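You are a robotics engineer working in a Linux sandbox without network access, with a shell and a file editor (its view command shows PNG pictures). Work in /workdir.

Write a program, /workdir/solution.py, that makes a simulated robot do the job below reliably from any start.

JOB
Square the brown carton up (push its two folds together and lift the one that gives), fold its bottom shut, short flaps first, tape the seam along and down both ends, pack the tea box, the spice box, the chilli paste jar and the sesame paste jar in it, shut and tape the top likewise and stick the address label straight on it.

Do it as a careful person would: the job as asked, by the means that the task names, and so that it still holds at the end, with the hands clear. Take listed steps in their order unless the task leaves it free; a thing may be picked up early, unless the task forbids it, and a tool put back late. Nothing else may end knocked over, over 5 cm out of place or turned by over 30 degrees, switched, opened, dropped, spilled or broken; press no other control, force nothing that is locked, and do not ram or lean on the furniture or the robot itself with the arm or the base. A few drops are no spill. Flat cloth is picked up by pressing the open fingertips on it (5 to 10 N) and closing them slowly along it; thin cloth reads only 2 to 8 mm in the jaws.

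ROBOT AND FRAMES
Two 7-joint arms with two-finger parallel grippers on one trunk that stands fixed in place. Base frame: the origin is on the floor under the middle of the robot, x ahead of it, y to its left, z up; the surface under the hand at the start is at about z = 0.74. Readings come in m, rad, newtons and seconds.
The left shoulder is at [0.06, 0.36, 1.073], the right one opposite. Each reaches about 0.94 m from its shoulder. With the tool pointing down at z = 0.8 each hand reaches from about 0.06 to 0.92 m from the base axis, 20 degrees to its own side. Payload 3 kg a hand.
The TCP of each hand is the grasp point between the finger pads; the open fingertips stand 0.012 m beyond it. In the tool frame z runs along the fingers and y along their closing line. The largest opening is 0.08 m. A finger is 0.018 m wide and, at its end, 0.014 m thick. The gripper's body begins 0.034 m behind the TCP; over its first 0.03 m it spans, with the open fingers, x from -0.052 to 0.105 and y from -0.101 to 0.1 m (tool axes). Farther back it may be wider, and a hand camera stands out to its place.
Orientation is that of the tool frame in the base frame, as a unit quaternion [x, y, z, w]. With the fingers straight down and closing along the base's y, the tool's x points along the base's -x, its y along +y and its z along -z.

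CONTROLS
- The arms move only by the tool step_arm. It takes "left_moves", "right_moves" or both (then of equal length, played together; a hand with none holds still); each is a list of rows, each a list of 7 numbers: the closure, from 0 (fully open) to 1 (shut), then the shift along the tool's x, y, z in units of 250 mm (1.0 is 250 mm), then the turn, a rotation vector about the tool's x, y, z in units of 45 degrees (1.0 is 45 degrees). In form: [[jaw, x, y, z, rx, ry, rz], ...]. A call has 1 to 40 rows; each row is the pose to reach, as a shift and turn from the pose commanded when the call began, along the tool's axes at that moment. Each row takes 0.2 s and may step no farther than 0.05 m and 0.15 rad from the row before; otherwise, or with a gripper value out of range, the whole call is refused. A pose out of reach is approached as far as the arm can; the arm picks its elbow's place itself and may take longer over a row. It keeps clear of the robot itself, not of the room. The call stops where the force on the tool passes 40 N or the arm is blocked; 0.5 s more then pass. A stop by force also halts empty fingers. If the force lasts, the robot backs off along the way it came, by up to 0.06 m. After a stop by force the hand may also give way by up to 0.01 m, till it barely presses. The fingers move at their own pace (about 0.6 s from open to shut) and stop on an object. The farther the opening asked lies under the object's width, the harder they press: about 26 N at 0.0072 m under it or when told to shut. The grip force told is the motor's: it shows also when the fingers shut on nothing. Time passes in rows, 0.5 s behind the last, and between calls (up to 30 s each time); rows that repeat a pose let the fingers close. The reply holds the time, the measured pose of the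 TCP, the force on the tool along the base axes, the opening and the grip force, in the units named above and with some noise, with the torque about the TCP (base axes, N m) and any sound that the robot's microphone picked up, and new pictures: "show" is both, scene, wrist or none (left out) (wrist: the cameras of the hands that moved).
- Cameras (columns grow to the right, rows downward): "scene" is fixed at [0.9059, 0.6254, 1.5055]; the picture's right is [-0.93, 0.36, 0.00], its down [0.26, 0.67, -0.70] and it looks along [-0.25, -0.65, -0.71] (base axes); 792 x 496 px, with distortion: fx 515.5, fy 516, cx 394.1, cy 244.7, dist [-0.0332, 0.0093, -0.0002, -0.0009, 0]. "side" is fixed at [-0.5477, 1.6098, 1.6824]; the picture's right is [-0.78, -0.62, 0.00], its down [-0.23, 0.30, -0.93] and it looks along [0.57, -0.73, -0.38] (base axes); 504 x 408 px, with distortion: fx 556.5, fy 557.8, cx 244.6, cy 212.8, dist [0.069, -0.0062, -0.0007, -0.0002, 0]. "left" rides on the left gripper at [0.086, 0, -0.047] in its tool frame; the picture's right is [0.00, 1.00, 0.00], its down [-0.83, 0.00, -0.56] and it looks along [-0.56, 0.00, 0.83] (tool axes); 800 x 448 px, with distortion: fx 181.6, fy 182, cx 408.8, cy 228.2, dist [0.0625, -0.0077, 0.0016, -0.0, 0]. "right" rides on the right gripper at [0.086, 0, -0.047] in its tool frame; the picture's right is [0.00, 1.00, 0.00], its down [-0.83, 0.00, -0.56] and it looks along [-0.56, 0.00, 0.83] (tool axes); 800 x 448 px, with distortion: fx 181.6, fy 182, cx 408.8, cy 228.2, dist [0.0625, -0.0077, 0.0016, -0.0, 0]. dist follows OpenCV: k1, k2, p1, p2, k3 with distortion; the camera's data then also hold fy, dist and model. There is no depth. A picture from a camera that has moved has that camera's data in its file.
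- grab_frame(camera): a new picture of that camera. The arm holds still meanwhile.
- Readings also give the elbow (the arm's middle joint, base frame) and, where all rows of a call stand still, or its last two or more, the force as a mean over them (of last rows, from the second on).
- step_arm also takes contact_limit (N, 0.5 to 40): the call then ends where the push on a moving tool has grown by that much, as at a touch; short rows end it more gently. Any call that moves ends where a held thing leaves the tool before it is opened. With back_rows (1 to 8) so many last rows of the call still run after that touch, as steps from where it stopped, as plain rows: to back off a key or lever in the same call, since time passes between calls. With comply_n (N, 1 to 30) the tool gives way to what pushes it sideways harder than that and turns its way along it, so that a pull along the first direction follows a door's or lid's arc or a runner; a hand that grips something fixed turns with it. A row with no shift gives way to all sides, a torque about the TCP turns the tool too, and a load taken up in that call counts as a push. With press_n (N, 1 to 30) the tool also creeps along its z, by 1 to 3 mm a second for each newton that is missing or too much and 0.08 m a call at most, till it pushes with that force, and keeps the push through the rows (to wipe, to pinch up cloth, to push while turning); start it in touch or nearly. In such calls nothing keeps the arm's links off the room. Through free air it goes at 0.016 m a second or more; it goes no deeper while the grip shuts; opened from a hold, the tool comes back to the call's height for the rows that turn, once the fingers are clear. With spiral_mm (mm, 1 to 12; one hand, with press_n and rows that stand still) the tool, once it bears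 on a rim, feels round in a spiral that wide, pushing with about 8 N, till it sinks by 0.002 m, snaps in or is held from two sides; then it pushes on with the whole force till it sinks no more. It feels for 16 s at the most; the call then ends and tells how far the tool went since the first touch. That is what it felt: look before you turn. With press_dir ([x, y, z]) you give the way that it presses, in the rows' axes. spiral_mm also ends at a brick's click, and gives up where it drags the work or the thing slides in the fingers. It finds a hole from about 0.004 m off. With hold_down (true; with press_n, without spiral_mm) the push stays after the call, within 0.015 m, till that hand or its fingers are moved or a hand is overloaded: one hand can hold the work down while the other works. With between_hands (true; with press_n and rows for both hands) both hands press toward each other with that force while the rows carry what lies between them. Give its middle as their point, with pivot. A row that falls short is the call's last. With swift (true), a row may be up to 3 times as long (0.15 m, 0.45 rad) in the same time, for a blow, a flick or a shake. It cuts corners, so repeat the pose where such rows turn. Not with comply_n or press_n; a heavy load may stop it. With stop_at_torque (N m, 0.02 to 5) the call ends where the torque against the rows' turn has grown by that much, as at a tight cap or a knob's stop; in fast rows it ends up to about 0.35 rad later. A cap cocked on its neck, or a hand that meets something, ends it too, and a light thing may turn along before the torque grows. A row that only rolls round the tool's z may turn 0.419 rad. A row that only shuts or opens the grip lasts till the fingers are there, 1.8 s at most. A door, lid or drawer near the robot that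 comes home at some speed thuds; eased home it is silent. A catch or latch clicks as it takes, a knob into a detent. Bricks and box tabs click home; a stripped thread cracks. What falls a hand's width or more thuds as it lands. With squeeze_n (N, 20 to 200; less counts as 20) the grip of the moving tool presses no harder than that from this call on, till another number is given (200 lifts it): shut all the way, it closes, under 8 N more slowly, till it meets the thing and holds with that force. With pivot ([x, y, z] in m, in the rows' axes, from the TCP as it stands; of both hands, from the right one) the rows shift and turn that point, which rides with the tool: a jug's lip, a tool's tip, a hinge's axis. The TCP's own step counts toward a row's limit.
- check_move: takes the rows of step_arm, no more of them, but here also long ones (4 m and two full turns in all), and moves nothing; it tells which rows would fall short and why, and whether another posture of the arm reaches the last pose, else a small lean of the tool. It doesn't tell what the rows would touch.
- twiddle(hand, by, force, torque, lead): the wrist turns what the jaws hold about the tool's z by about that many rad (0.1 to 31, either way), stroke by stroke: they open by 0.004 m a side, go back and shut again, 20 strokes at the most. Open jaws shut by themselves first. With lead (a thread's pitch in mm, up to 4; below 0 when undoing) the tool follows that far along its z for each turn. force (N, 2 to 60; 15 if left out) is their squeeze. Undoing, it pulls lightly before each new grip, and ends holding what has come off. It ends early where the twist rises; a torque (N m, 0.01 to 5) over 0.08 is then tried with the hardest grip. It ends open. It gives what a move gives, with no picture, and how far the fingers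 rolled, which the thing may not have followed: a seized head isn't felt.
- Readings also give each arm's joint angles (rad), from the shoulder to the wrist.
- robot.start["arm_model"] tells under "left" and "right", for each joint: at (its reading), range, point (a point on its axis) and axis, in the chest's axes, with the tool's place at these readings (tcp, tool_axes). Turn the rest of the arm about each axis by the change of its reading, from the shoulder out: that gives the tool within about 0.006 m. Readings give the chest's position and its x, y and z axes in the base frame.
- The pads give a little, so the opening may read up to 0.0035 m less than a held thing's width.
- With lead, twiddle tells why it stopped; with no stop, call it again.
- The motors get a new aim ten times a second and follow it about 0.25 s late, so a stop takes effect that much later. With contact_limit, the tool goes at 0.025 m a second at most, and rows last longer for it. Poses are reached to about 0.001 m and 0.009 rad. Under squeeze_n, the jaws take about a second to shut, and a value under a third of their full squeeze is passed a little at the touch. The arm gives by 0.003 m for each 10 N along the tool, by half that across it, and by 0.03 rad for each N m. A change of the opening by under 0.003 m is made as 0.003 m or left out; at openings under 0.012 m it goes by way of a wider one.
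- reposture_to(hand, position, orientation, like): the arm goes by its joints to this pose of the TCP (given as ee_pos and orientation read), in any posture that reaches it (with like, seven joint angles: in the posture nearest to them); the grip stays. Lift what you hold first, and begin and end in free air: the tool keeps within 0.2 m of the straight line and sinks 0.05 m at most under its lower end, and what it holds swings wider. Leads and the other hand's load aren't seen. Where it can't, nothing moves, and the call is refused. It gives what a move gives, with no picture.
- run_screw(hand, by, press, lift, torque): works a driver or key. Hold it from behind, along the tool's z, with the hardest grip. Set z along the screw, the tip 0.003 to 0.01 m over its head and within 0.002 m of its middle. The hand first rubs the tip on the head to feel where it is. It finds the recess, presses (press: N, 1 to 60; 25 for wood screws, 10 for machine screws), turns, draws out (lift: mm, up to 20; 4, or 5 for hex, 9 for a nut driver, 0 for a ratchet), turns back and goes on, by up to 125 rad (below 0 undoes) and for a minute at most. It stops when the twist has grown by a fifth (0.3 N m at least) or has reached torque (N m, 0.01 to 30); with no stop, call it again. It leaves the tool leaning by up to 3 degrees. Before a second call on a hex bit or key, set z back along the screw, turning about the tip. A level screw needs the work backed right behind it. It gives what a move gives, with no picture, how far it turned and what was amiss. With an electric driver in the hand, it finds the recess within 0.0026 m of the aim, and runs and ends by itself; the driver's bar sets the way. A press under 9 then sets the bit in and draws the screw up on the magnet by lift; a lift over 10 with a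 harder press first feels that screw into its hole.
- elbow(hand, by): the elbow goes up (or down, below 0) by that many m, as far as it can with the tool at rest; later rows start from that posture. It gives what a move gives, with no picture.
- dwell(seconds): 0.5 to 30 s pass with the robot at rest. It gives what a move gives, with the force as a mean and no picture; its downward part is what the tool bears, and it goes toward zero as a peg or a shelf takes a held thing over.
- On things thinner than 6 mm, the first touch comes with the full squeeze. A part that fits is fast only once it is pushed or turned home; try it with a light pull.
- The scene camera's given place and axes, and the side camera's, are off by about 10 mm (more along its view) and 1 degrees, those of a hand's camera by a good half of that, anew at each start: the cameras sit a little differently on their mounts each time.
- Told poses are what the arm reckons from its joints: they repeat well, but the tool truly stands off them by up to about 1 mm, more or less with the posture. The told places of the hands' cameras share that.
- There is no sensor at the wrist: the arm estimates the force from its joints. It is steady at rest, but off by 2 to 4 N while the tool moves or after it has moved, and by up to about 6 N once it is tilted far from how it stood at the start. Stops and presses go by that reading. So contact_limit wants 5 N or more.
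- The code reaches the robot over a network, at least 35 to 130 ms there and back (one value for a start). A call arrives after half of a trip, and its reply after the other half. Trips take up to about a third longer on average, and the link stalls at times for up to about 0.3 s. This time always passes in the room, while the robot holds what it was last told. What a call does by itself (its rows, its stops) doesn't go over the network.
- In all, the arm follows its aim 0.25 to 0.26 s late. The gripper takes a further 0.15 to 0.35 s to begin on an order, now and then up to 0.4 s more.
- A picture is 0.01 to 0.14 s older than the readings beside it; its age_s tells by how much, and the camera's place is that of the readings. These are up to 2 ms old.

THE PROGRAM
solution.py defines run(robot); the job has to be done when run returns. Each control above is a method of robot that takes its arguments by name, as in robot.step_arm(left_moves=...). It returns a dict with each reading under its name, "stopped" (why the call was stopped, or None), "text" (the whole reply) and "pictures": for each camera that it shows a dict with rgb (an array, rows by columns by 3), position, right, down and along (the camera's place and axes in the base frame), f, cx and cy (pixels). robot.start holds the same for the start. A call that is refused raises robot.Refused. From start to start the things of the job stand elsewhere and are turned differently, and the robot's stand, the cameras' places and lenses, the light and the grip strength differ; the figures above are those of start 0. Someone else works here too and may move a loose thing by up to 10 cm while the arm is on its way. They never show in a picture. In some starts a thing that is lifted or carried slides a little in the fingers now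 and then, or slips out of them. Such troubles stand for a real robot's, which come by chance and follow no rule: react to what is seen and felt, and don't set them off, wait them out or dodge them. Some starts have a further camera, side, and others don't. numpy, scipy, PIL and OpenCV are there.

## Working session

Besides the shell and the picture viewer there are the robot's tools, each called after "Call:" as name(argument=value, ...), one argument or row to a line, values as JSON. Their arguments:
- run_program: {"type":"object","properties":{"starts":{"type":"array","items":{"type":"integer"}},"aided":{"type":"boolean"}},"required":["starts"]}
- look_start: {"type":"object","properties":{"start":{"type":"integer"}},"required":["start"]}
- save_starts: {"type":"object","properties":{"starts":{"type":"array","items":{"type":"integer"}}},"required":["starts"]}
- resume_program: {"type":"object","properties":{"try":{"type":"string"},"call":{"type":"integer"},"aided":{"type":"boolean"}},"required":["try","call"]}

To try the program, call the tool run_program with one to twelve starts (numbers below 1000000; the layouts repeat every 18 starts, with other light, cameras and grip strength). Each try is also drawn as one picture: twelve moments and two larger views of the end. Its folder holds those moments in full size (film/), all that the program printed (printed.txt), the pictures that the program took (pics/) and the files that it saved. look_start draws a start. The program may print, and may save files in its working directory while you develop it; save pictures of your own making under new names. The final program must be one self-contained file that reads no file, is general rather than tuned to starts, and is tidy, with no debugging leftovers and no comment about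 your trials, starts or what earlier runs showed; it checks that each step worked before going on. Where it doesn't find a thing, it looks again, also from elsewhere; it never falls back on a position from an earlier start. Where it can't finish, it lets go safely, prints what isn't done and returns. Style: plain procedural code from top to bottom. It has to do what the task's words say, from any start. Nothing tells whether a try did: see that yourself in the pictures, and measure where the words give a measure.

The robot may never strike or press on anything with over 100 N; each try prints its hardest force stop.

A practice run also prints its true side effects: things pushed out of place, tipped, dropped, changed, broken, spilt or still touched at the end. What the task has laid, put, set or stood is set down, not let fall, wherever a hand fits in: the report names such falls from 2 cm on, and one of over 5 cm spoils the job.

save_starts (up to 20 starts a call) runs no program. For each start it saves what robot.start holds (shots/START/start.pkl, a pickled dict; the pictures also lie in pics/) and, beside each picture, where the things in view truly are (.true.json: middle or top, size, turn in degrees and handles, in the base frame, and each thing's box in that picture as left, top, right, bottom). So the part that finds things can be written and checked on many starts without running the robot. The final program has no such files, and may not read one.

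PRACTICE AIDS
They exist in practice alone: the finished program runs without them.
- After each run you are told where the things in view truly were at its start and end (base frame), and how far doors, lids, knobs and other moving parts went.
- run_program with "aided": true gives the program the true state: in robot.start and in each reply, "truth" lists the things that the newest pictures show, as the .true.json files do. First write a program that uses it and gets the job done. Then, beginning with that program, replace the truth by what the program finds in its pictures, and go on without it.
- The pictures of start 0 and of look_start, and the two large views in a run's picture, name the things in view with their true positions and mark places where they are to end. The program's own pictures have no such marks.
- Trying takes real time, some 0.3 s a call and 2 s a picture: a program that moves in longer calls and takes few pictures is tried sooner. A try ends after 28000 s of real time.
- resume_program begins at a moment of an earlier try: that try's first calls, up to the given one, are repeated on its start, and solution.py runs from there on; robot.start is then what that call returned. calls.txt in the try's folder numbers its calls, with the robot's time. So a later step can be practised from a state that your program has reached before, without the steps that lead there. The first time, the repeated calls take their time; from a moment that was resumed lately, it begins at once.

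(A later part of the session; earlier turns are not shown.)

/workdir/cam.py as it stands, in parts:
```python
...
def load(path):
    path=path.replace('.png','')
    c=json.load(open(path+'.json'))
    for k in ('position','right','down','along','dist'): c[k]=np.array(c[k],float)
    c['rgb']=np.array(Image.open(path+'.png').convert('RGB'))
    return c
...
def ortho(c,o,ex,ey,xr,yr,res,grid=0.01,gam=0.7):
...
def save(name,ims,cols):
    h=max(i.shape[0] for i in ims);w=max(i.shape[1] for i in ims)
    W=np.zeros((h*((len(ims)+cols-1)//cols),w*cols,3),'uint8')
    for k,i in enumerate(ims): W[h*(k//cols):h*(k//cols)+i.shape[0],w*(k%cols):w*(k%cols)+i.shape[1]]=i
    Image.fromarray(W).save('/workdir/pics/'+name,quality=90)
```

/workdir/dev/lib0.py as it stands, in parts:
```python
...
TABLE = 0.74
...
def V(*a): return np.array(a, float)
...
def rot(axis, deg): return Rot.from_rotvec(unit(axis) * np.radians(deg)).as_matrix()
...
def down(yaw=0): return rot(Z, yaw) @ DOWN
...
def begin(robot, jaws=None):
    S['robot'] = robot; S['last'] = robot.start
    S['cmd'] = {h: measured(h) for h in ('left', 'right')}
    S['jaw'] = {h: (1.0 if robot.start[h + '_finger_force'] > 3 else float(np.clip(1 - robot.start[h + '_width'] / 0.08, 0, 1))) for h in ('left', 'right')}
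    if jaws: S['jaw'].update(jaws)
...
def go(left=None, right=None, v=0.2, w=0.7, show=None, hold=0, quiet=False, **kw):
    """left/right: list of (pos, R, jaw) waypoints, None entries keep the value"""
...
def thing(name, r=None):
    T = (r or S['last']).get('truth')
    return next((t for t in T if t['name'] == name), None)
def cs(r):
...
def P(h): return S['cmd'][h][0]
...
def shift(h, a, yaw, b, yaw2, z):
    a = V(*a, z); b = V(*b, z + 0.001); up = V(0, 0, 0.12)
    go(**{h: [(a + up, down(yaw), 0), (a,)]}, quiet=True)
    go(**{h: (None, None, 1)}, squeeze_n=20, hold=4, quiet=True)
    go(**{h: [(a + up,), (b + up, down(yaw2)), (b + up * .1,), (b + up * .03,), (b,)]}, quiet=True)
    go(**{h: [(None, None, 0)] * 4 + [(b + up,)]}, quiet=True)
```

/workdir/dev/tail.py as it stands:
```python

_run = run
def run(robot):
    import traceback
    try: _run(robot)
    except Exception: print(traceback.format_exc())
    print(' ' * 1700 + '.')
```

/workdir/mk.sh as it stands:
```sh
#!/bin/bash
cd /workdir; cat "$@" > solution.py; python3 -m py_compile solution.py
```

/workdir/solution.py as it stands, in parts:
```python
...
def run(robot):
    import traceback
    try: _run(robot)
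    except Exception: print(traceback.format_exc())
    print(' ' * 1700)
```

```bash
cd /workdir && ./out.sh; sed -i "s/print(' ' \* 1700)/print(' ' * 1700 + '.')/" dev/tail.py; sed -i "s/\^ \*\\$/^ *\\\\.\\\\?$/" out.sh; cat out.sh
```

```text
/workdir/runs/007_start8 06:00:43
[11] t=32.5 l: p=[0.6094 0.0149 0.7535] e=[-0.2194 0.7796 0. ] a=0.1 F=[1. 2.1 2. ] w=0.0795 r: p=[ 0.6562 -0.369 0.7535] e=[-0.461 0.0024 0. ] a=0.1 F=[-1.6 -0.7 -0.8] w=0.08 
 C[0.624, -0.103, 0.742] y-83.0 t0 I[0.579, -0.108, 0.818] lbf=0 fbf=0 bbf=0 ltf=0 btf=0 ftf=0 bw=178 lw=2
[12] t=33.4 l: p=[0.6098 0.0114 0.7535] e=[-0.185 0.2572 0. ] a=0.1 F=[0.6 1.4 0.7] w=0.0795 r: p=[ 0.6563 -0.3661 0.7536] e=[ 0.0046 -0.0753 0.1 ] a=0.2 F=[-2.4 -0.6 -0.5] w=0.08 
 C[0.623, -0.104, 0.742] y-83.0 t0 I[0.579, -0.109, 0.818] lbf=0 fbf=0 bbf=0 ltf=0 btf=0 ftf=0 bw=178 lw=2
[13] t=34.2 l: p=[0.6107 0.0112 0.7531] e=[ 0.3494 3.0348 -0.4 ] a=0.4 F=[-0.2 6.2 0.6] w=0.0795 r: p=[ 0.656 -0.3659 0.7534] e=[ 0.0702 -2.8529 -0.1 ] a=0.0 F=[-1.6 -5.9 -0.6] w=0.08 
 C[0.623, -0.104, 0.742] y-83.0 t0 I[0.579, -0.109, 0.818] lbf=0 bbf=0 fbf=0 ltf=0 btf=0 ftf=0 bw=178 lw=2
[14] t=35.0 l: p=[0.6112 0.0108 0.7533] e=[ 0.4838 5.6125 -0.2 ] a=0.6 F=[-1.5 13.5 3.2] w=0.0798 r: p=[ 0.6559 -0.366 0.7538] e=[ 0.3358 -5.9305 0.3 ] a=0.2 F=[ -1. -13.2 -1.1] w=0.08 
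 C[0.623, -0.104, 0.742] y-83.0 t0 I[0.579, -0.109, 0.819] lbf=0 bbf=0 fbf=0 ltf=0 btf=0 ftf=0 bw=178 lw=2
[15] t=36.8 l: p=[0.6112 0.0118 0.7533] e=[ 0.8494 3.6348 -0.5 ] a=0.3 F=[0.5 7.1 2.6] w=0.0795 r: p=[ 0.6559 -0.3653 0.7676] e=[ 0.1435 -3.664 -0.2459] a=0.1 F=[-0.8 -7.7 0. ] w=0.08 
 C[0.623, -0.104, 0.746] y-83.0 t2 I[0.578, -0.106, 0.823] lbf=0 bbf=0 fbf=0 ltf=0 btf=0 ftf=0 bw=178 lw=2
[16] t=38.6 l: p=[0.6113 0.0116 0.7536] e=[ 0.9494 3.4348 -0.5 ] a=0.5 F=[2.6 7.4 2.5] w=0.0795 r: p=[ 0.656 -0.3652 0.7821] e=[ 0.2503 -3.6198 0.0799] a=0.2 F=[-0.5 -6.9 -1.1] w=0.08 
 C[0.623, -0.104, 0.75] y-83.0 t5 I[0.578, -0.104, 0.827] lbf=0 bbf=0 fbf=0 ltf=0 ftf=0 btf=0 bw=178 lw=2
[17] t=40.7 l: p=[0.6109 0.0117 0.754 ] e=[ 0.5494 3.5348 -0.5 ] a=0.6 F=[1.4 8.8 1.9] w=0.0795 r: p=[ 0.656 -0.3635 0.8008] e=[ 0.5633 -4.4689 0.4414] a=0.2 F=[ 0.2 -6.7 -1.3] w=0.08 
 C[0.623, -0.104, 0.756] y-83.0 t7 I[0.577, -0.1, 0.832] lbf=0 bbf=0 fbf=0 ltf=0 ftf=0 btf=0 bw=178 lw=2
[18] t=42.9 l: p=[0.6107 0.0154 0.7544] e=[ 0.3494 7.2348 -0.6 ] a=0.5 F=[-0.1 14.2 0.7] w=0.0795 r: p=[ 0.6553 -0.357 0.8236] e=[ 1.21 -8.9366 1.7667] a=0.3 F=[ 1. -18.7 0.9] w=0.08 
 C[0.623, -0.1, 0.764] y-83.0 t11 I[0.576, -0.092, 0.839] lbf=0 bbf=0 fbf=0 ltf=0 ftf=0 btf=0 bw=178 lw=2
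[19] t=45.4 l: p=[0.6109 0.0223 0.7546] e=[ 0.5494 14.1348 -1.9 ] a=7.7 F=[ 1.4 -0.1 0.1] w=0.0795 r: p=[ 0.6543 -0.341 0.8585] e=[ 6.9011 -47.4311 -11.5705] a=0.9 F=[-0.5 0.2 -0.3] w=0.08 stopped in row 10 (right hand): the force on the tool passed its limit 
 C[0.623, -0.1, 0.749] y-83.0 t3 I[0.579, -0.109, 0.826] lbf=0 fbf=0 bbf=0 ftf=-0 ltf=0 btf=0 bw=178 lw=2
[20] t=49.5 l: p=[0.6001 0.0962 1.0396] e=[ 0.4739 0.6908 -0.4 ] a=0.4 F=[ 0.9 1.6 -0.4] w=0.0795 r: p=[ 0.6544 -0.352 1.0409] e=[-0.0673 -0.8635 0.9 ] a=0.2 F=[-1.6 -1.2 -1.1] w=0.08 
 C[0.623, -0.099, 0.742] y-83.0 t0 I[0.579, -0.105, 0.818] bbf=0 lbf=0 fbf=0 btf=0 ltf=0 ftf=0 bw=178 lw=2
#!/bin/bash
d=$(ls -d /workdir/runs/* | sort -V | tail -1); echo $d $(date +%T); grep -v '^ *\.\?$' $d/printed.txt | sed 's/  */ /g' | cut -c1-${2:-260} | tail -${1:-60}
```

```bash
cd /workdir && cat >> dev/lib0.py <<'E'
def sn(a): return np.sin(np.radians(a))
def cn(a): return np.cos(np.radians(a))
def at(point, R, local, jaw=None): return (point - R @ local, R, jaw)
E
cat > dev/e2.py <<'E'
def run(robot):
    begin(robot)
    c = V(0.624, -0.103, TABLE); F = rot(Z, 7)
    W = lambda x, y, z: c + F @ V(x, y, z)
    K = V(-.0087, 0, .0123)
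    L = lambda y, z, t: at(W(0, y, z), F @ rot(X, -t) @ down(-90), K, 0)
    R = lambda y, z, t=22: at(W(0, y, z), F @ rot(X, t) @ down(90), K, 0)
    go(left=[L(.115,.2,8), L(.115,.05,8)], right=[R(-.265,.2), R(-.265,.05)], quiet=True)
    go(left=L(.115,.003,8), right=R(-.265,.009), v=.05, quiet=True)
    for d in (.003,.007):
        cs(go(left=L(.105-d,.003,8), right=R(-.255+d,.009), v=.02, show='scene'))
    rad = lambda a: .15 - np.interp(a, [0, 12, 25, 90], [.007, .007, .002, .003])
    arc = lambda a: R(-.105 - rad(a) * cn(a), .0035 + rad(a) * sn(a), np.interp(a, [0, 40, 90], [22, 22, 5]))
    lft = lambda a: L(np.interp(a, [0, 12, 25, 80, 90, 135], [.098, .098, .104, .107, .14, .26]), np.interp(a, [0, 30, 80, 90], [.003, .003, .011, .02]), np.interp(a, [0, 30, 80], [8, 8, 30]))
    last = 2
    for a in (6, 12, 30, 80, 100, 136):
        cs(go(left=[lft(b) for b in range(last + 2, a + 1, 2)], right=[arc(b) for b in range(last + 2, a + 1, 2)], v=.1, show='scene', hold=2)); last = a
    cs(go(left=[(None,)], right=[R(-.105 - .16 * cn(a), .0035 + .16 * sn(a), 5) for a in range(130, 60, -10)] + [(W(0,-.25,.3),)], v=.1, show='scene'))
    cs(go(left=[(P('left') + V(0,0,.25),)], show='scene'))
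E
./mk.sh dev/lib0.py dev/e2.py dev/tail.py; head -12 runs/007*/calls.txt | tr '\n' ';'
```

```text
1 2.8 s step_arm;2 5.8 s step_arm;3 10.4 s step_arm;4 12.9 s step_arm;5 16.1 s step_arm;6 19.0 s step_arm;7 23.2 s step_arm;8 25.6 s step_arm;9 29.9 s step_arm;10 31.5 s step_arm;11 32.5 s step_arm;12 33.4 s step_arm;
```

Call:
resume_program(
  try="007_start8",
  call=8,
  aided=true,
)

```text
start 8: the program ran to its end; ended at 60 s after 12 calls; force stops 0; side effects: none; picture: runs/008_start8/film.png
truly, at the start (base frame, m): brown carton middle [0.624, -0.103, 0.742], turned -83.0 degrees; tea box middle [0.631, 0.087, 0.777], turned 116.0 degrees; brown carton inside top [0.579, -0.108, 0.818], turned -83.0 degrees; spice box middle [0.519, 0.193, 0.775], turned 60.0 degrees; chilli paste jar middle [0.805, 0.118, 0.777], turned 128.0 degrees; sesame paste jar middle [0.616, 0.181, 0.773], turned 35.0 degrees; address label middle [0.892, -0.435, 0.815], turned -74.0 degrees; brown carton back bottom flap middle [0.553, -0.262, 0.751], turned to 0.0 degrees (shut 90.0, open 0.0); brown carton back wall middle [0.641, -0.252, 0.751], turned to 178.0 degrees (shut 90.0, open 0.0); brown carton front bottom flap middle [0.535, -0.113, 0.742], turned to 0.0 degrees (shut 90.0, open 0.0); brown carton back top flap middle [0.729, -0.241, 0.751], turned to 0.0 degrees (shut 90.0, open 0.0); brown carton left bottom flap middle [0.536, -0.083, 0.748], turned to 0.0 degrees (shut 90.0, open 0.0); brown carton left wall middle [0.62, -0.073, 0.748], turned to 2.0 degrees (shut 90.0, open 0.0); red tape gun middle [0.678, -0.526, 0.769], turned -5.0 degrees; brown carton front top flap middle [0.712, -0.093, 0.742], turned to 0.0 degrees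 (shut 90.0, open 0.0); brown carton left top flap middle [0.705, -0.063, 0.748], turned to 0.0 degrees (shut 90.0, open 0.0)
truly, at the end (base frame, m): brown carton middle [0.625, -0.111, 0.742], turned -83.0 degrees; tea box middle [0.6, 0.549, 0.777], turned 180.0 degrees; brown carton inside top [0.581, -0.116, 0.818], turned -83.0 degrees; spice box middle [0.513, 0.241, 0.775], turned 61.0 degrees; chilli paste jar middle [0.805, 0.118, 0.777], turned 128.0 degrees; sesame paste jar middle [0.7, 0.549, 0.773], turned 35.0 degrees; address label middle [0.892, -0.435, 0.815], turned -74.0 degrees; brown carton right wall middle [0.646, -0.29, 0.744], turned to 2.0 degrees (shut 90.0, open 0.0); brown carton back wall middle [0.642, -0.26, 0.751], turned to 178.0 degrees (shut 90.0, open 0.0); brown carton right top flap middle [0.73, -0.28, 0.744], turned to -0.0 degrees (shut 90.0, open 0.0); brown carton right bottom flap middle [0.562, -0.299, 0.744], turned to -0.0 degrees (shut 90.0, open 0.0); brown carton back top flap middle [0.731, -0.249, 0.751], turned to 0.0 degrees (shut 90.0, open 0.0); brown carton back bottom flap middle [0.554, -0.27, 0.751], turned to 0.0 degrees (shut 90.0, open 0.0); red tape gun middle [0.691, -0.567, 0.769], turned 0.0 degrees; brown carton left wall middle [0.622, -0.081, 0.748], turned to 2.0 degrees (shut 90.0, open 0.0); brown carton left bottom flap middle [0.537, -0.091, 0.748], turned to 0.0 degrees (shut 90.0, open 0.0)
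truly, parts that move: brown carton back bottom flap turns from 90 (shut) to 0 (open) degrees: 0 at the start, 0 to 0 on the way, 0 at the end; brown carton back wall turns from 90 (shut) to 0 (open) degrees: 178 at the start, 178 to 178 on the way, 178 at the end; brown carton front bottom flap turns from 90 (shut) to 0 (open) degrees: 0 at the start, 0 to 0 on the way, 0 at the end; brown carton back top flap turns from 90 (shut) to 0 (open) degrees: 0 at the start, 0 to 0 on the way, 0 at the end; brown carton left bottom flap turns from 90 (shut) to 0 (open) degrees: 0 at the start, 0 to 0 on the way, 0 at the end; brown carton left wall turns from 90 (shut) to 0 (open) degrees: 2 at the start, 2 to 2 on the way, 2 at the end; brown carton front top flap turns from 90 (shut) to 0 (open) degrees: 0 at the start, 0 to 0 on the way, 0 at the end; brown carton left top flap turns from 90 (shut) to 0 (open) degrees: 0 at the start, 0 to 0 on the way, 0 at the end
.1682 0.7667] e=[-0.3463 -0.4444  0.3979] a=0.4 F=[ 1.6 -1.3 -0.2] w=0.0795 r: p=[ 0.6248 -0.1116  0.8575] e=[-0.2963  0.3289  0.3903] a=0.2 F=[-0.9 -0.4  0.3] w=0.08  
      C[0.625, -0.111, 0.742] y-83.0 t0 I[0.581, -0.116, 0.818] lbf=0 fbf=0 bbf=0 ltf=0 ftf=0 btf=0 bw=178 lw=2
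[11] t=58.4 l: p=[0.5904 0.1681 0.7667] e=[-0.2463 -0.5444  0.3979] a=0.2 F=[ 1.9 -0.7 -0.1] w=0.0795 r: p=[ 0.6542 -0.3516  1.0402] e=[-0.2673 -0.4635  0.2   ] a=0.1 F=[-1.6 -1.  -1.4] w=0.08  
      C[0.625, -0.111, 0.742] y-83.0 t0 I[0.581, -0.116, 0.818] lbf=0 fbf=0 bbf=0 ltf=0 ftf=0 btf=0 bw=178 lw=2
[12] t=60.4 l: p=[0.5893 0.1683 1.015 ] e=[-1.3463 -0.3444 -1.3021] a=0.4 F=[ 2.4  1.7 -1.2] w=0.0795  
      C[0.625, -0.111, 0.742] y-83.0 t0 I[0.581, -0.116, 0.818] bbf=0 lbf=0 btf=0 ltf=0 ftf=0 bw=178 lw=2
                                                                                                                                                                                                                                                                                                                                                                                                                                                                                                                                                                                                                                                                                                                                                                                                                                                                                                                                                                                                                                                                                                                                                                                                                                                                                                                                                                                                                                                                                                                                                                                                                                                                                                                                                                    .
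```

```bash
cd /workdir && ./out.sh
```

```text
/workdir/runs/008_start8 06:06:23
[3] t=32.9 l: p=[0.6098 0.0082 0.7553] e=[-0.5108 -0.2899 1.3305] a=0.2 F=[-0.4 4. 1.4] w=0.0795 r: p=[ 0.6587 -0.3667 0.7628] e=[ 2.4443 -0.9987 5.6547] a=2.8 F=[-4.1 -0.9 12. ] w=0.08 
 C[0.625, -0.107, 0.742] y-83.0 t0 I[0.58, -0.112, 0.819] lbf=0 fbf=0 bbf=0 ltf=0 btf=0 ftf=0 bw=178 lw=2
[4] t=33.8 l: p=[0.6103 0.0079 0.7548] e=[-0.4982 3.3803 0.8305] a=0.4 F=[-1. 9.4 2.5] w=0.0795 r: p=[ 0.6576 -0.3658 0.7631] e=[ 1.8318 -4.0689 5.9547] a=2.2 F=[-3.1 -5. 11.7] w=0.08 
 C[0.625, -0.107, 0.742] y-84.0 t0 I[0.581, -0.112, 0.819] lbf=0 fbf=0 bbf=0 ltf=0 btf=0 ftf=0 bw=178 lw=2
[5] t=35.2 l: p=[0.61 0.0045 0.7546] e=[-0.7982 -0.0197 0.6305] a=0.2 F=[0.1 3.4 1.9] w=0.0795 r: p=[ 0.6555 -0.361 0.7669] e=[-0.1727 -0.0464 0.3071] a=0.2 F=[-2.3 -0.2 0.1] w=0.08 
 C[0.625, -0.111, 0.742] y-83.0 t0 I[0.581, -0.116, 0.818] lbf=0 bbf=0 fbf=0 ltf=0 btf=0 ftf=0 bw=178 lw=2
[6] t=36.9 l: p=[0.61 0.0046 0.7545] e=[-0.7982 0.0803 0.5305] a=0.2 F=[0.1 2.9 1.7] w=0.0795 r: p=[ 0.6555 -0.3588 0.7815] e=[ 0.1126 -0.1705 0.1233] a=0.2 F=[-0.9 -0.8 1.5] w=0.08 
 C[0.625, -0.111, 0.742] y-83.0 t0 I[0.581, -0.116, 0.818] lbf=0 bbf=0 fbf=0 ltf=0 btf=0 ftf=0 bw=178 lw=2
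[7] t=39.7 l: p=[0.6096 0.0096 0.754 ] e=[-0.4338 -1.1457 0.0305] a=0.2 F=[ 1.3 -0.7 0.4] w=0.0795 r: p=[ 0.6541 -0.347 0.8255] e=[ 0.147 -0.0527 -0.1068] a=0.2 F=[-1.4 -0.5 -2.2] w=0.08 
 C[0.625, -0.111, 0.742] y-83.0 t0 I[0.581, -0.116, 0.818] lbf=0 bbf=0 fbf=0 ltf=0 btf=0 ftf=0 bw=178 lw=2
[8] t=45.7 l: p=[0.6087 0.0165 0.757 ] e=[-0.5923 -0.2849 -0.3021] a=0.3 F=[ 0.1 -0.7 -0.4] w=0.0795 r: p=[ 0.6407 -0.2431 0.8992] e=[-0.4783 -0.1942 -0.1154] a=0.2 F=[-0.6 0.4 -0.2] w=0.08 
 C[0.625, -0.111, 0.742] y-83.0 t0 I[0.581, -0.116, 0.818] lbf=0 fbf=0 bbf=0 ltf=0 ftf=0 btf=0 bw=178 lw=2
[9] t=48.7 l: p=[0.6008 0.0754 0.7666] e=[-1.2207 -0.6068 0.2979] a=0.3 F=[ 2.1 -1.6 -1. ] w=0.0795 r: p=[ 0.6349 -0.1917 0.9002] e=[ 0.0277 -0.1524 0.4383] a=0.2 F=[-2.3 -1.6 -0.5] w=0.08 
 C[0.625, -0.111, 0.742] y-83.0 t0 I[0.581, -0.116, 0.818] lbf=0 bbf=0 fbf=0 ltf=0 btf=0 ftf=0 bw=178 lw=2
[10] t=53.4 l: p=[0.5903 0.1682 0.7667] e=[-0.3463 -0.4444 0.3979] a=0.4 F=[ 1.6 -1.3 -0.2] w=0.0795 r: p=[ 0.6248 -0.1116 0.8575] e=[-0.2963 0.3289 0.3903] a=0.2 F=[-0.9 -0.4 0.3] w=0.08 
 C[0.625, -0.111, 0.742] y-83.0 t0 I[0.581, -0.116, 0.818] lbf=0 fbf=0 bbf=0 ltf=0 ftf=0 btf=0 bw=178 lw=2
[11] t=58.4 l: p=[0.5904 0.1681 0.7667] e=[-0.2463 -0.5444 0.3979] a=0.2 F=[ 1.9 -0.7 -0.1] w=0.0795 r: p=[ 0.6542 -0.3516 1.0402] e=[-0.2673 -0.4635 0.2 ] a=0.1 F=[-1.6 -1. -1.4] w=0.08 
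 C[0.625, -0.111, 0.742] y-83.0 t0 I[0.581, -0.116, 0.818] lbf=0 fbf=0 bbf=0 ltf=0 ftf=0 btf=0 bw=178 lw=2
[12] t=60.4 l: p=[0.5893 0.1683 1.015 ] e=[-1.3463 -0.3444 -1.3021] a=0.4 F=[ 2.4 1.7 -1.2] w=0.0795 
 C[0.625, -0.111, 0.742] y-83.0 t0 I[0.581, -0.116, 0.818] bbf=0 lbf=0 btf=0 ltf=0 ftf=0 bw=178 lw=2
```

```bash
cd /workdir && sed -i "s/' ' \* 1700/' ' * 2500/" dev/tail.py && python3 -c "
from cam import *
ims=[]
for s in range(18):
    o=[ortho(load(f'shots/{s}/pics/000_{c}'),[0,0,.74],[0,-1,0],[1,0,0],(-0.7,0.8),(0.25,1.2),0.004,grid=0,gam=0.8) for c in ('left','right')]
    im=o[0].copy(); im[:,165:]=o[1][:,165:]
    for y in np.arange(-.6,.8,.2): cv2.line(im,(int((y+.7)/.004),0),(int((y+.7)/.004),300),(255,255,0) if abs(y)<.01 else (0,200,200),1)
    for x in np.arange(.4,1.2,.2): cv2.line(im,(0,int((1.2-x)/.004)),(400,int((1.2-x)/.004)),(255,255,0) if abs(x-.6)<.01 else (0,200,200),1)
    cv2.putText(im,str(s),(3,20),0,.7,(255,0,0),2); im[:,-3:]=0; im[-3:]=0
    ims.append(im)
save('a.jpg',ims,5)
"
```

```text
(no output)
```

View /workdir/pics/a.jpg

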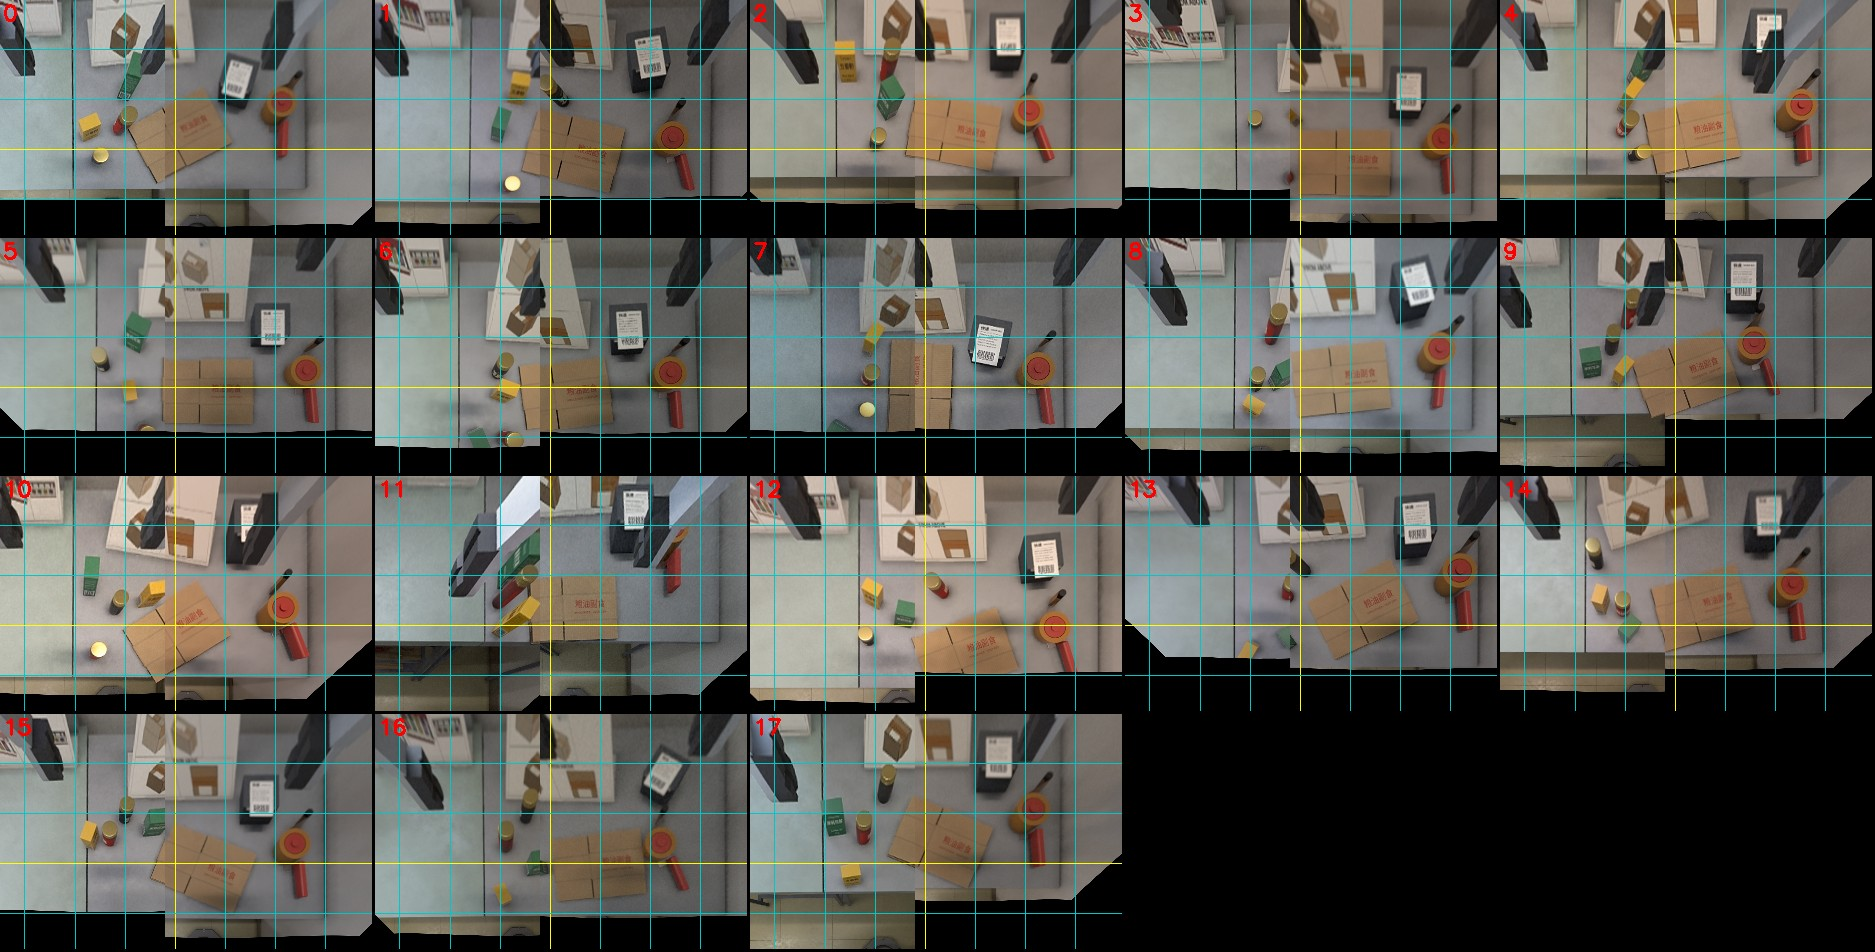

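```bash
cd /workdir && cat > dev/e2.py <<'E'
def run(robot):
    begin(robot)
    shift('left', (0.519, 0.193), 60, (0.5, 0.6), 0, 0.79)
    shift('left', (0.805, 0.118), 0, (0.8, 0.6), 0, 0.79)
    go(right=[(V(.633,-.177,.95), down(7), 0), (V(.633,-.177,.79),)], quiet=True)
    go(right=(V(.633,-.177,.762),), v=.03)
    cs(go(right=[(V(.6,.05,.762), down(0)), (V(.6,.05,.78),), (V(.6,-.15,.95),)], v=.15, show='scene'))
    c = V(*thing('brown carton')['centre'][:2], TABLE); F = rot(Z, 90 + thing('brown carton')['yaw'])
    W = lambda x, y, z: c + F @ V(x, y, z)
    K = V(-.0087, 0, .0123)
    L = lambda y, z, t: at(W(0, y, z), F @ rot(X, -t) @ down(-90), K, 0)
    R = lambda y, z, t=22: at(W(0, y, z), F @ rot(X, t) @ down(90), K, 0)
    go(left=[L(.115,.2,8), L(.115,.05,8)], right=[R(-.265,.2), R(-.265,.05)], quiet=True)
    go(left=L(.115,.003,8), right=R(-.265,.009), v=.05, quiet=True)
    for d in (.007,):
        cs(go(left=L(.105-d,.003,8), right=R(-.255+d,.009), v=.02, show='scene'))
    rad = lambda a: .15 - np.interp(a, [0, 12, 25, 90], [.007, .007, .002, .003])
    arc = lambda a: R(-.105 - rad(a) * cn(a), .0035 + rad(a) * sn(a), np.interp(a, [0, 40, 90], [22, 22, 5]))
    lft = lambda a: L(np.interp(a, [0, 12, 25, 80, 90, 135], [.098, .098, .104, .107, .14, .26]), np.interp(a, [0, 30, 80, 90], [.003, .003, .011, .02]), np.interp(a, [0, 30, 80], [8, 8, 30]))
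    last = 2
    for a in (6, 12, 30, 80, 100, 136):
        cs(go(left=[lft(b) for b in range(last + 2, a + 1, 2)], right=[arc(b) for b in range(last + 2, a + 1, 2)], v=.1, show='scene', hold=2)); last = a
    cs(go(left=[(None,)], right=[R(-.105 - .16 * cn(a), .0035 + .16 * sn(a), 5) for a in range(130, 60, -10)] + [(W(0,-.25,.3),)], v=.1, show='scene'))
    cs(go(left=[(P('left') + V(0,0,.25),)], show='scene'))
E
./mk.sh dev/lib0.py dev/e2.py dev/tail.py
```

```text
(no output)
```

Call:
resume_program(
  try="007_start8",
  call=8,
  aided=true,
)

```text
start 8: the program ran to its end; ended at 90 s after 22 calls; force stops 2, the hardest at 48 N; side effects: none; picture: runs/009_start8/film.png
truly, at the start (base frame, m): brown carton middle [0.624, -0.103, 0.742], turned -83.0 degrees; tea box middle [0.631, 0.087, 0.777], turned 116.0 degrees; brown carton inside top [0.579, -0.108, 0.818], turned -83.0 degrees; spice box middle [0.519, 0.193, 0.775], turned 60.0 degrees; chilli paste jar middle [0.805, 0.118, 0.777], turned 128.0 degrees; sesame paste jar middle [0.616, 0.181, 0.773], turned 35.0 degrees; address label middle [0.892, -0.435, 0.815], turned -74.0 degrees; brown carton back bottom flap middle [0.553, -0.262, 0.751], turned to 0.0 degrees (shut 90.0, open 0.0); brown carton back wall middle [0.641, -0.252, 0.751], turned to 178.0 degrees (shut 90.0, open 0.0); brown carton front bottom flap middle [0.535, -0.113, 0.742], turned to 0.0 degrees (shut 90.0, open 0.0); brown carton back top flap middle [0.729, -0.241, 0.751], turned to 0.0 degrees (shut 90.0, open 0.0); brown carton left bottom flap middle [0.536, -0.083, 0.748], turned to 0.0 degrees (shut 90.0, open 0.0); brown carton left wall middle [0.62, -0.073, 0.748], turned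 to 2.0 degrees (shut 90.0, open 0.0); red tape gun middle [0.678, -0.526, 0.769], turned -5.0 degrees; brown carton front top flap middle [0.712, -0.093, 0.742], turned to 0.0 degrees (shut 90.0, open 0.0); brown carton left top flap middle [0.705, -0.063, 0.748], turned to 0.0 degrees (shut 90.0, open 0.0)
truly, at the end (base frame, m): brown carton middle [0.583, 0.247, 0.742], turned -85.0 degrees; tea box middle [0.6, 0.549, 0.777], turned 180.0 degrees; brown carton inside top [0.538, 0.243, 0.818], turned -85.0 degrees; spice box middle [0.503, 0.599, 0.775], turned 0.0 degrees; chilli paste jar middle [0.801, 0.597, 0.777], turned 129.0 degrees; sesame paste jar middle [0.7, 0.549, 0.773], turned 35.0 degrees; address label middle [0.892, -0.435, 0.815], turned -74.0 degrees; brown carton back wall middle [0.593, 0.127, 0.835], turned to 143.5 degrees (shut 90.0, open 0.0); brown carton right wall middle [0.597, 0.081, 0.787], turned to 36.5 degrees (shut 90.0, open 0.0); brown carton back top flap middle [0.682, 0.134, 0.835], turned to 0.2 degrees (shut 90.0, open 0.0); brown carton back bottom flap middle [0.505, 0.119, 0.835], turned to 0.2 degrees (shut 90.0, open 0.0); brown carton right top flap middle [0.682, 0.088, 0.787], turned to -0.0 degrees (shut 90.0, open 0.0); brown carton right bottom flap middle [0.512, 0.074, 0.787], turned to 0.0 degrees (shut 90.0, open 0.0); brown carton left wall middle [0.579, 0.292, 0.79], turned to 36.5 degrees (shut 90.0, open 0.0); brown carton left top flap middle [0.663, 0.3, 0.79], turned to 0.0 degrees (shut 90.0, open 0.0); brown carton left bottom flap middle [0.494, 0.285, 0.79], turned to 0.0 degrees (shut 90.0, open 0.0)
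truly, parts that move: brown carton back bottom flap turns from 90 (shut) to 0 (open) degrees: 0 at the start, 0 to 0.2 on the way, 0.2 at the end; brown carton back wall turns from 90 (shut) to 0 (open) degrees: 178 at the start, 93 to 178 on the way, 143.5 at the end; brown carton front bottom flap turns from 90 (shut) to 0 (open) degrees: 0 at the start, 0 to 0.3 on the way, 0.1 at the end; brown carton back top flap turns from 90 (shut) to 0 (open) degrees: 0 at the start, 0 to 0.2 on the way, 0.2 at the end; brown carton left bottom flap turns from 90 (shut) to 0 (open) degrees: 0 at the start, 0 to 0 on the way, 0 at the end; brown carton left wall turns from 90 (shut) to 0 (open) degrees: 2 at the start, 2 to 87 on the way, 36.5 at the end; brown carton front top flap turns from 90 (shut) to 0 (open) degrees: 0 at the start, 0 to 0.3 on the way, 0.3 at the end; brown carton left top flap turns from 90 (shut) to 0 (open) degrees: 0 at the start, 0 to 0 on the way, 0 at the end
                                                                                                                                                                                                                                                                                                                                                                                                                                                                                                                                                                                                                                                                                                                                                                                                                                                                                                                                                                                                                                                                                                                                                                                                                                                                                                                                                                                                                                                         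                                                                                                                                                                                                                                                                                                                                                                                                                                                                                                                                                                                                                                                                                                                                                                                                                                                                                                                                                                                                                                                                                                                                         .
```

```bash
cd /workdir && ./out.sh
```

```text
/workdir/runs/009_start8 06:08:28
[10] t=57.7 r: p=[ 0.6333 -0.177 0.7645] e=[0.3 0. 2.5] a=0.3 F=[-2. -2.2 5.3] w=0.08 
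[11] t=61.9 r: p=[ 0.5993 -0.1514 0.9504] e=[-0.7 -1.4 0.4] a=0.4 F=[-1.8 -0.4 -0.5] w=0.08 
 C[0.598, 0.082, 0.742] y-85.0 t0 I[0.553, 0.078, 0.818] bbf=0 fbf=0 lbf=0 btf=0 ftf=0 ltf=0 bw=178 lw=2
[14] t=69.2 l: p=[0.588 0.1965 0.7533] e=[-0.5587 6.5851 -0.6695] a=0.5 F=[-0.5 15.5 1.8] w=0.0798 r: p=[ 0.6225 -0.1854 0.7573] e=[ 1.7807 -7.7178 0.1547] a=0.3 F=[ 1.1 -16.4 -1.4] w=0.08 
 I[0.553, 0.077, 0.819] lw=2 lbf=0 fbf=0 bbf=0 ltf=0 btf=0 ftf=0 bw=178
[15] t=70.6 l: p=[0.5881 0.1966 0.7533] e=[-0.4587 6.6851 -0.6695] a=0.5 F=[-0.3 15.8 1.5] w=0.0798 r: p=[ 0.6219 -0.1845 0.7672] e=[ 1.249 -7.5982 0.6071] a=0.4 F=[ 2.8 -15.5 -1.4] w=0.08 
 I[0.553, 0.077, 0.819] lw=6 lbf=0 fbf=0 bbf=0 rtf=-0 ltf=0 btf=0 ftf=0 bw=174
[16] t=72.2 l: p=[0.588 0.1966 0.7533] e=[-0.5587 6.6851 -0.6695] a=0.5 F=[-0.6 15.9 1.5] w=0.0798 r: p=[ 0.6219 -0.182 0.7825] e=[ 1.4531 -7.4308 1.1233] a=0.3 F=[ 2.3 -14.7 -0.4] w=0.08 
 C[0.598, 0.081, 0.742] y-85.0 t0 I[0.553, 0.077, 0.819] lbf=0 fbf=0 bbf=0 rtf=-0 ltf=0 btf=0 ftf=0 lw=12 bw=168
[17] t=75.0 l: p=[0.5878 0.198 0.7533] e=[-0.212 1.8362 -0.6695] a=0.4 F=[-0.9 6.2 0.7] w=0.0798 r: p=[ 0.6198 -0.1655 0.8257] e=[ 0.3789 -2.656 0.0932] a=0.3 F=[-0.7 -7.3 0.5] w=0.08 
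 C[0.597, 0.082, 0.743] y-85.0 t0 I[0.553, 0.078, 0.819] lbf=0 fbf=0 bbf=0 rtf=-0 ltf=0 btf=0 ftf=0 bw=151 lw=29
[18] t=81.0 l: p=[0.5871 0.2024 0.7571] e=[-0.3817 0.1748 -0.2021] a=0.2 F=[-0.2 2.4 -1.7] w=0.0798 r: p=[ 0.6107 -0.059 0.9015] e=[ 0.4148 -0.5799 2.1846] a=0.1 F=[-0.6 -1.5 2.2] w=0.08 
 C[0.597, 0.082, 0.747] y-85.0 t3 I[0.553, 0.075, 0.823] lbf=0 rbf=0 bbf=0 fbf=0 rtf=-0 ltf=0 btf=0 lw=82 bw=98
[19] t=84.1 l: p=[0.5821 0.2614 0.7657] e=[-0.1814 -0.2648 -0.6021] a=0.1 F=[ 2.1 -0.3 -1. ] w=0.0798 r: p=[ 0.6061 -0.0075 0.9003] e=[ 0.3246 -0.6269 0.5383] a=0.2 F=[-1.4 -2.5 0.2] w=0.08 
 C[0.593, 0.141, 0.751] y-85.0 t5 I[0.549, 0.131, 0.827] lbf=0 rbf=0 bbf=0 fbf=0 rtf=-0 ltf=0 btf=0 lw=81 bw=99
[20] t=86.4 l: p=[0.5785 0.299 0.7662] e=[ 4.3532 -55.643 -0.1021] a=0.2 F=[2. 2.9 0.7] w=0.0798 r: p=[0.6051 0.0255 0.8988] e=[ 6.316 -47.5383 41.6903] a=0.4 F=[-0.8 -1.8 2.4] w=0.08 stopped in row 9 (right hand): the force on the tool passed its limit 
 C[0.59, 0.18, 0.742] y-85.0 t0 I[0.546, 0.177, 0.818] lbf=0 rbf=0 bbf=0 rtf=-0 ltf=0 btf=0 bw=106 lw=74 rw=74
[21] t=87.7 l: p=[0.5791 0.3049 0.7668] e=[0.6 5.9 0.6] a=0.9 F=[ 0. 5.1 -2.3] w=0.0798 r: p=[0.6072 0.0576 0.9043] e=[ -12.5889 224.6487 -135.7 ] a=1.1 F=[ 1. -3.6 1.5] w=0.08 stopped in row 4 (right hand): the force on the tool passed its limit 
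 C[0.59, 0.179, 0.742] y-86.0 t0 I[0.545, 0.176, 0.819] lbf=0 rbf=0 bbf=0 rtf=-0 ltf=0 btf=0 lw=87 rw=87 bw=93
[22] t=89.7 l: p=[0.5799 0.3006 1.0164] e=[ 0.8 -4.3 -0.4] a=0.6 F=[ 0.8 0.9 -0.9] w=0.0798 
 C[0.583, 0.247, 0.742] y-85.0 t0 I[0.538, 0.243, 0.818] bbf=0 lbf=0 fbf=0 rtf=-0 btf=0 ltf=0 ftf=0 bw=144 lw=36
```

```bash
cd /workdir && cat > dev/e2.py <<'E'
def run(robot):
    begin(robot)
    c = V(0.598, 0.082, TABLE); F = rot(Z, 5)
    W = lambda x, y, z: c + F @ V(x, y, z)
    K = V(-.0087, 0, .0123)
    L = lambda y, z, t: at(W(0, y, z), F @ rot(X, -t) @ down(-90), K, 0)
    R = lambda y, z, t=22: at(W(0, y, z), F @ rot(X, t) @ down(90), K, 0)
    d = .007
    go(left=L(.105-d,.003,8), right=R(-.255+d,.009), v=.02)
    rad = lambda a: .15 - np.interp(a, [0, 12, 40, 90, 120], [.007, .007, .005, .004, .002])
    arc = lambda a: R(-.105 - rad(a) * cn(a), .0035 + rad(a) * sn(a), np.interp(a, [0, 40, 90, 136], [22, 28, 25, 10]))
    lft = lambda a: L(np.interp(a, [0, 12, 40, 83, 90, 105, 120, 136], [.098, .098, .102, .107, .116, .137, .165, .25]), np.interp(a, [0, 30, 80, 90], [.003, .003, .011, .012]), np.interp(a, [0, 30, 80], [8, 8, 30]))
    last = 2
    for a in (30, 62, 82, 94, 110, 122, 138):
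        cs(go(left=[lft(b) for b in range(last + 4, a + 1, 4)], right=[arc(b) for b in range(last + 4, a + 1, 4)], v=.1, show='scene', hold=2)); last = a
    cs(go(left=[(None,)], right=[R(-.105 - .16 * cn(a), .0035 + .16 * sn(a), 10) for a in range(130, 60, -10)] + [(W(0,-.25,.3),)], v=.1, show='scene'))
    cs(go(left=[(P('left') + V(0,0,.25),)], show='scene'))
E
sed -i "s/    print(' ' \* 2500 + '.')//" dev/tail.py
./mk.sh dev/lib0.py dev/e2.py dev/tail.py; cat runs/009*/calls.txt | tr '\n' ';'
```

```text
1 2.8 s step_arm;2 5.8 s step_arm;3 10.4 s step_arm;4 12.9 s step_arm;5 16.1 s step_arm;6 19.0 s step_arm;7 23.2 s step_arm;8 25.6 s step_arm;9 29.0 s step_arm;10 32.4 s step_arm;11 36.8 s step_arm;12 39.2 s step_arm;13 43.5 s step_arm;14 46.3 s step_arm;15 51.1 s step_arm;16 53.7 s step_arm;17 56.1 s step_arm;18 57.7 s step_arm;19 61.9 s step_arm;20 65.9 s step_arm;21 67.5 s step_arm;22 69.2 s step_arm;23 70.6 s step_arm;24 72.2 s step_arm;25 75.0 s step_arm;26 81.0 s step_arm;27 84.1 s step_arm;28 86.4 s step_arm;29 87.7 s step_arm;30 89.7 s step_arm;
```

Call:
resume_program(
  try="009_start8",
  call=21,
  aided=true,
)

```text
start 8: the program ran to its end; ended at 91 s after 10 calls; force stops 0; side effects: none; picture: runs/010_start8/film.png
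truly, at the start (base frame, m): brown carton middle [0.624, -0.103, 0.742], turned -83.0 degrees; tea box middle [0.631, 0.087, 0.777], turned 116.0 degrees; brown carton inside top [0.579, -0.108, 0.818], turned -83.0 degrees; spice box middle [0.519, 0.193, 0.775], turned 60.0 degrees; chilli paste jar middle [0.805, 0.118, 0.777], turned 128.0 degrees; sesame paste jar middle [0.616, 0.181, 0.773], turned 35.0 degrees; address label middle [0.892, -0.435, 0.815], turned -74.0 degrees; brown carton back bottom flap middle [0.553, -0.262, 0.751], turned to 0.0 degrees (shut 90.0, open 0.0); brown carton back wall middle [0.641, -0.252, 0.751], turned to 178.0 degrees (shut 90.0, open 0.0); brown carton front bottom flap middle [0.535, -0.113, 0.742], turned to 0.0 degrees (shut 90.0, open 0.0); brown carton back top flap middle [0.729, -0.241, 0.751], turned to 0.0 degrees (shut 90.0, open 0.0); brown carton left bottom flap middle [0.536, -0.083, 0.748], turned to 0.0 degrees (shut 90.0, open 0.0); brown carton left wall middle [0.62, -0.073, 0.748], turned to 2.0 degrees (shut 90.0, open 0.0); red tape gun middle [0.678, -0.526, 0.769], turned -5.0 degrees; brown carton front top flap middle [0.712, -0.093, 0.742], turned to 0.0 degrees (shut 90.0, open 0.0); brown carton left top flap middle [0.705, -0.063, 0.748], turned to 0.0 degrees (shut 90.0, open 0.0)
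truly, at the end (base frame, m): brown carton middle [0.588, 0.101, 0.742], turned -87.0 degrees; tea box middle [0.6, 0.549, 0.777], turned 180.0 degrees; brown carton inside top [0.543, 0.098, 0.818], turned -87.0 degrees; spice box middle [0.503, 0.599, 0.775], turned 0.0 degrees; chilli paste jar middle [0.802, 0.598, 0.777], turned 133.0 degrees; sesame paste jar middle [0.7, 0.549, 0.773], turned 35.0 degrees; address label middle [0.892, -0.435, 0.815], turned -74.0 degrees; brown carton left wall middle [0.582, 0.195, 0.818], turned to 80.5 degrees (shut 90.0, open 0.0); brown carton left top flap middle [0.667, 0.2, 0.818], turned to 0.0 degrees (shut 90.0, open 0.0); brown carton left bottom flap middle [0.498, 0.189, 0.818], turned to 1.3 degrees (shut 90.0, open 0.0); brown carton right wall middle [0.595, -0.018, 0.817], turned to 80.5 degrees (shut 90.0, open 0.0); brown carton right top flap middle [0.679, -0.013, 0.817], turned to 0.6 degrees (shut 90.0, open 0.0); brown carton back wall middle [0.589, 0.076, 0.893], turned to 99.5 degrees (shut 90.0, open 0.0); brown carton right bottom flap middle [0.51, -0.023, 0.817], turned to -0.0 degrees (shut 90.0, open 0.0); brown carton back top flap middle [0.678, 0.081, 0.893], turned to 0.5 degrees (shut 90.0, open 0.0); brown carton back bottom flap middle [0.5, 0.071, 0.893], turned to 0.0 degrees (shut 90.0, open 0.0)
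truly, parts that move: brown carton back bottom flap turns from 90 (shut) to 0 (open) degrees: 0 at the start, 0 to 0 on the way, 0 at the end; brown carton back wall turns from 90 (shut) to 0 (open) degrees: 178 at the start, 45 to 178 on the way, 99.5 at the end; brown carton front bottom flap turns from 90 (shut) to 0 (open) degrees: 0 at the start, 0 to 0.6 on the way, 0.6 at the end; brown carton back top flap turns from 90 (shut) to 0 (open) degrees: 0 at the start, 0 to 0.7 on the way, 0.5 at the end; brown carton left bottom flap turns from 90 (shut) to 0 (open) degrees: 0 at the start, 0 to 3.6 on the way, 1.3 at the end; brown carton left wall turns from 90 (shut) to 0 (open) degrees: 2 at the start, 2 to 135 on the way, 80.5 at the end; brown carton front top flap turns from 90 (shut) to 0 (open) degrees: 0 at the start, 0 to 0 on the way, 0 at the end; brown carton left top flap turns from 90 (shut) to 0 (open) degrees: 0 at the start, 0 to 0 on the way, 0 at the end
a=1.0 F=[  4.  -11.7   1. ] w=0.08  
      C[0.602, 0.081, 0.742] y-88.0 t0 I[0.557, 0.079, 0.818] fbf=0 bbf=0 lbf=2 rtf=-0 ltf=0 btf=0 ftf=0 bw=150 lw=30
[3] t=74.2 l: p=[0.5866 0.2005 0.7549] e=[-1.1815  1.7025 -1.3476] a=0.3 F=[-0.6  5.9 -2.4] w=0.08 r: p=[ 0.6169 -0.1069  0.8827] e=[ 2.6388 -3.0336  3.7001] a=1.1 F=[ 1.4 -5.6  4.8] w=0.08  
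      C[0.601, 0.081, 0.744] y-88.0 t1 I[0.556, 0.078, 0.82] fbf=-0 bbf=0 lbf=4 rtf=-0 ltf=0 btf=0 ftf=0 bw=117 lw=63
[4] t=76.2 l: p=[0.5869 0.2033 0.7565] e=[-0.5918  1.1907 -1.0021] a=0.1 F=[-0.3  3.  -0.1] w=0.08 r: p=[ 0.6123 -0.0577  0.8998] e=[ 2.234  -1.7846  4.5184] a=1.0 F=[ 2.6 -3.2  6.3] w=0.08  
      C[0.6, 0.08, 0.746] y-89.0 t2 I[0.555, 0.077, 0.822] rbf=-0 fbf=0 bbf=0 lbf=3 rtf=-0 ltf=0 btf=1 lw=84 bw=96
[5] t=77.8 l: p=[0.5857 0.2171 0.7578] e=[-0.5092  0.3304 -0.5021] a=0.3 F=[-0.7  4.4 -2.3] w=0.08 r: p=[ 0.6094 -0.0269  0.9015] e=[ 2.0128 -1.6033  4.3229] a=0.6 F=[ 3.9 -4.5  5.9] w=0.08  
      C[0.598, 0.08, 0.746] y-89.0 t2 I[0.553, 0.076, 0.823] rbf=-0 bbf=0 lbf=1 rtf=-0 ltf=0 btf=1 bw=84 lw=96 rw=96
[6] t=79.7 l: p=[0.5839 0.2416 0.7574] e=[-0.1535  0.1912 -0.9021] a=0.1 F=[ 1.3  1.1 -2. ] w=0.08 r: p=[0.6054 0.0153 0.8941] e=[ 1.5816 -0.1951  3.2435] a=0.2 F=[ 1.3 -0.4  4. ] w=0.08  
      I[0.549, 0.078, 0.819] lw=111 rbf=-0 bbf=0 lbf=1 fbf=1 rtf=0 ltf=0 btf=0 rw=111 bw=69
[7] t=81.3 l: p=[0.5815 0.2704 0.7581] e=[-0.0006 -0.189  -0.2021] a=0.2 F=[ 1.6  0.  -1.3] w=0.08 r: p=[0.6017 0.045  0.8804] e=[0.3806 0.9406 1.6721] a=0.5 F=[0.9 1.8 3.4] w=0.08  
      C[0.59, 0.08, 0.742] y-88.0 t0 I[0.545, 0.078, 0.819] rbf=-0 bbf=0 lbf=1 rtf=0 ltf=0 btf=0 lw=123 rw=123 bw=57
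[8] t=83.7 l: p=[0.5744 0.345  0.7581] e=[-0.6184  0.319  -0.2021] a=0.3 F=[ 2.2 -1.5  0.3] w=0.08 r: p=[0.6002 0.0754 0.8613] e=[ 1.7016 -0.9035  8.1663] a=0.9 F=[-2.  -5.9 13.9] w=0.08  
      C[0.589, 0.085, 0.742] y-88.0 t0 I[0.544, 0.084, 0.818] rbf=-0 lbf=1 ltf=0 btf=0 ftf=0 rtf=1 rw=135 lw=135 bw=45
[9] t=88.9 l: p=[0.5745 0.3449 0.7581] e=[-0.5184  0.219  -0.2021] a=0.2 F=[ 1.8 -0.5  0.1] w=0.08 r: p=[ 0.6195 -0.1677  1.04  ] e=[-0.2889 -0.6513  0.    ] a=0.2 F=[-0.8  0.5 -1.6] w=0.08  
      C[0.588, 0.101, 0.742] y-87.0 t0 I[0.543, 0.098, 0.818] rbf=-0 lbf=1 fbf=1 ltf=0 ftf=0 rtf=1 bw=100 lw=80 rw=80
[10] t=90.9 l: p=[0.5743 0.3448 1.0077] e=[-0.7184  0.119  -0.6021] a=0.3 F=[ 1.5 -0.5 -1. ] w=0.08  
      C[0.588, 0.101, 0.742] y-87.0 t0 I[0.543, 0.098, 0.818] rbf=-0 bbf=0 lbf=1 ltf=0 btf=0 rtf=1 bw=100 lw=80 rw=80
```

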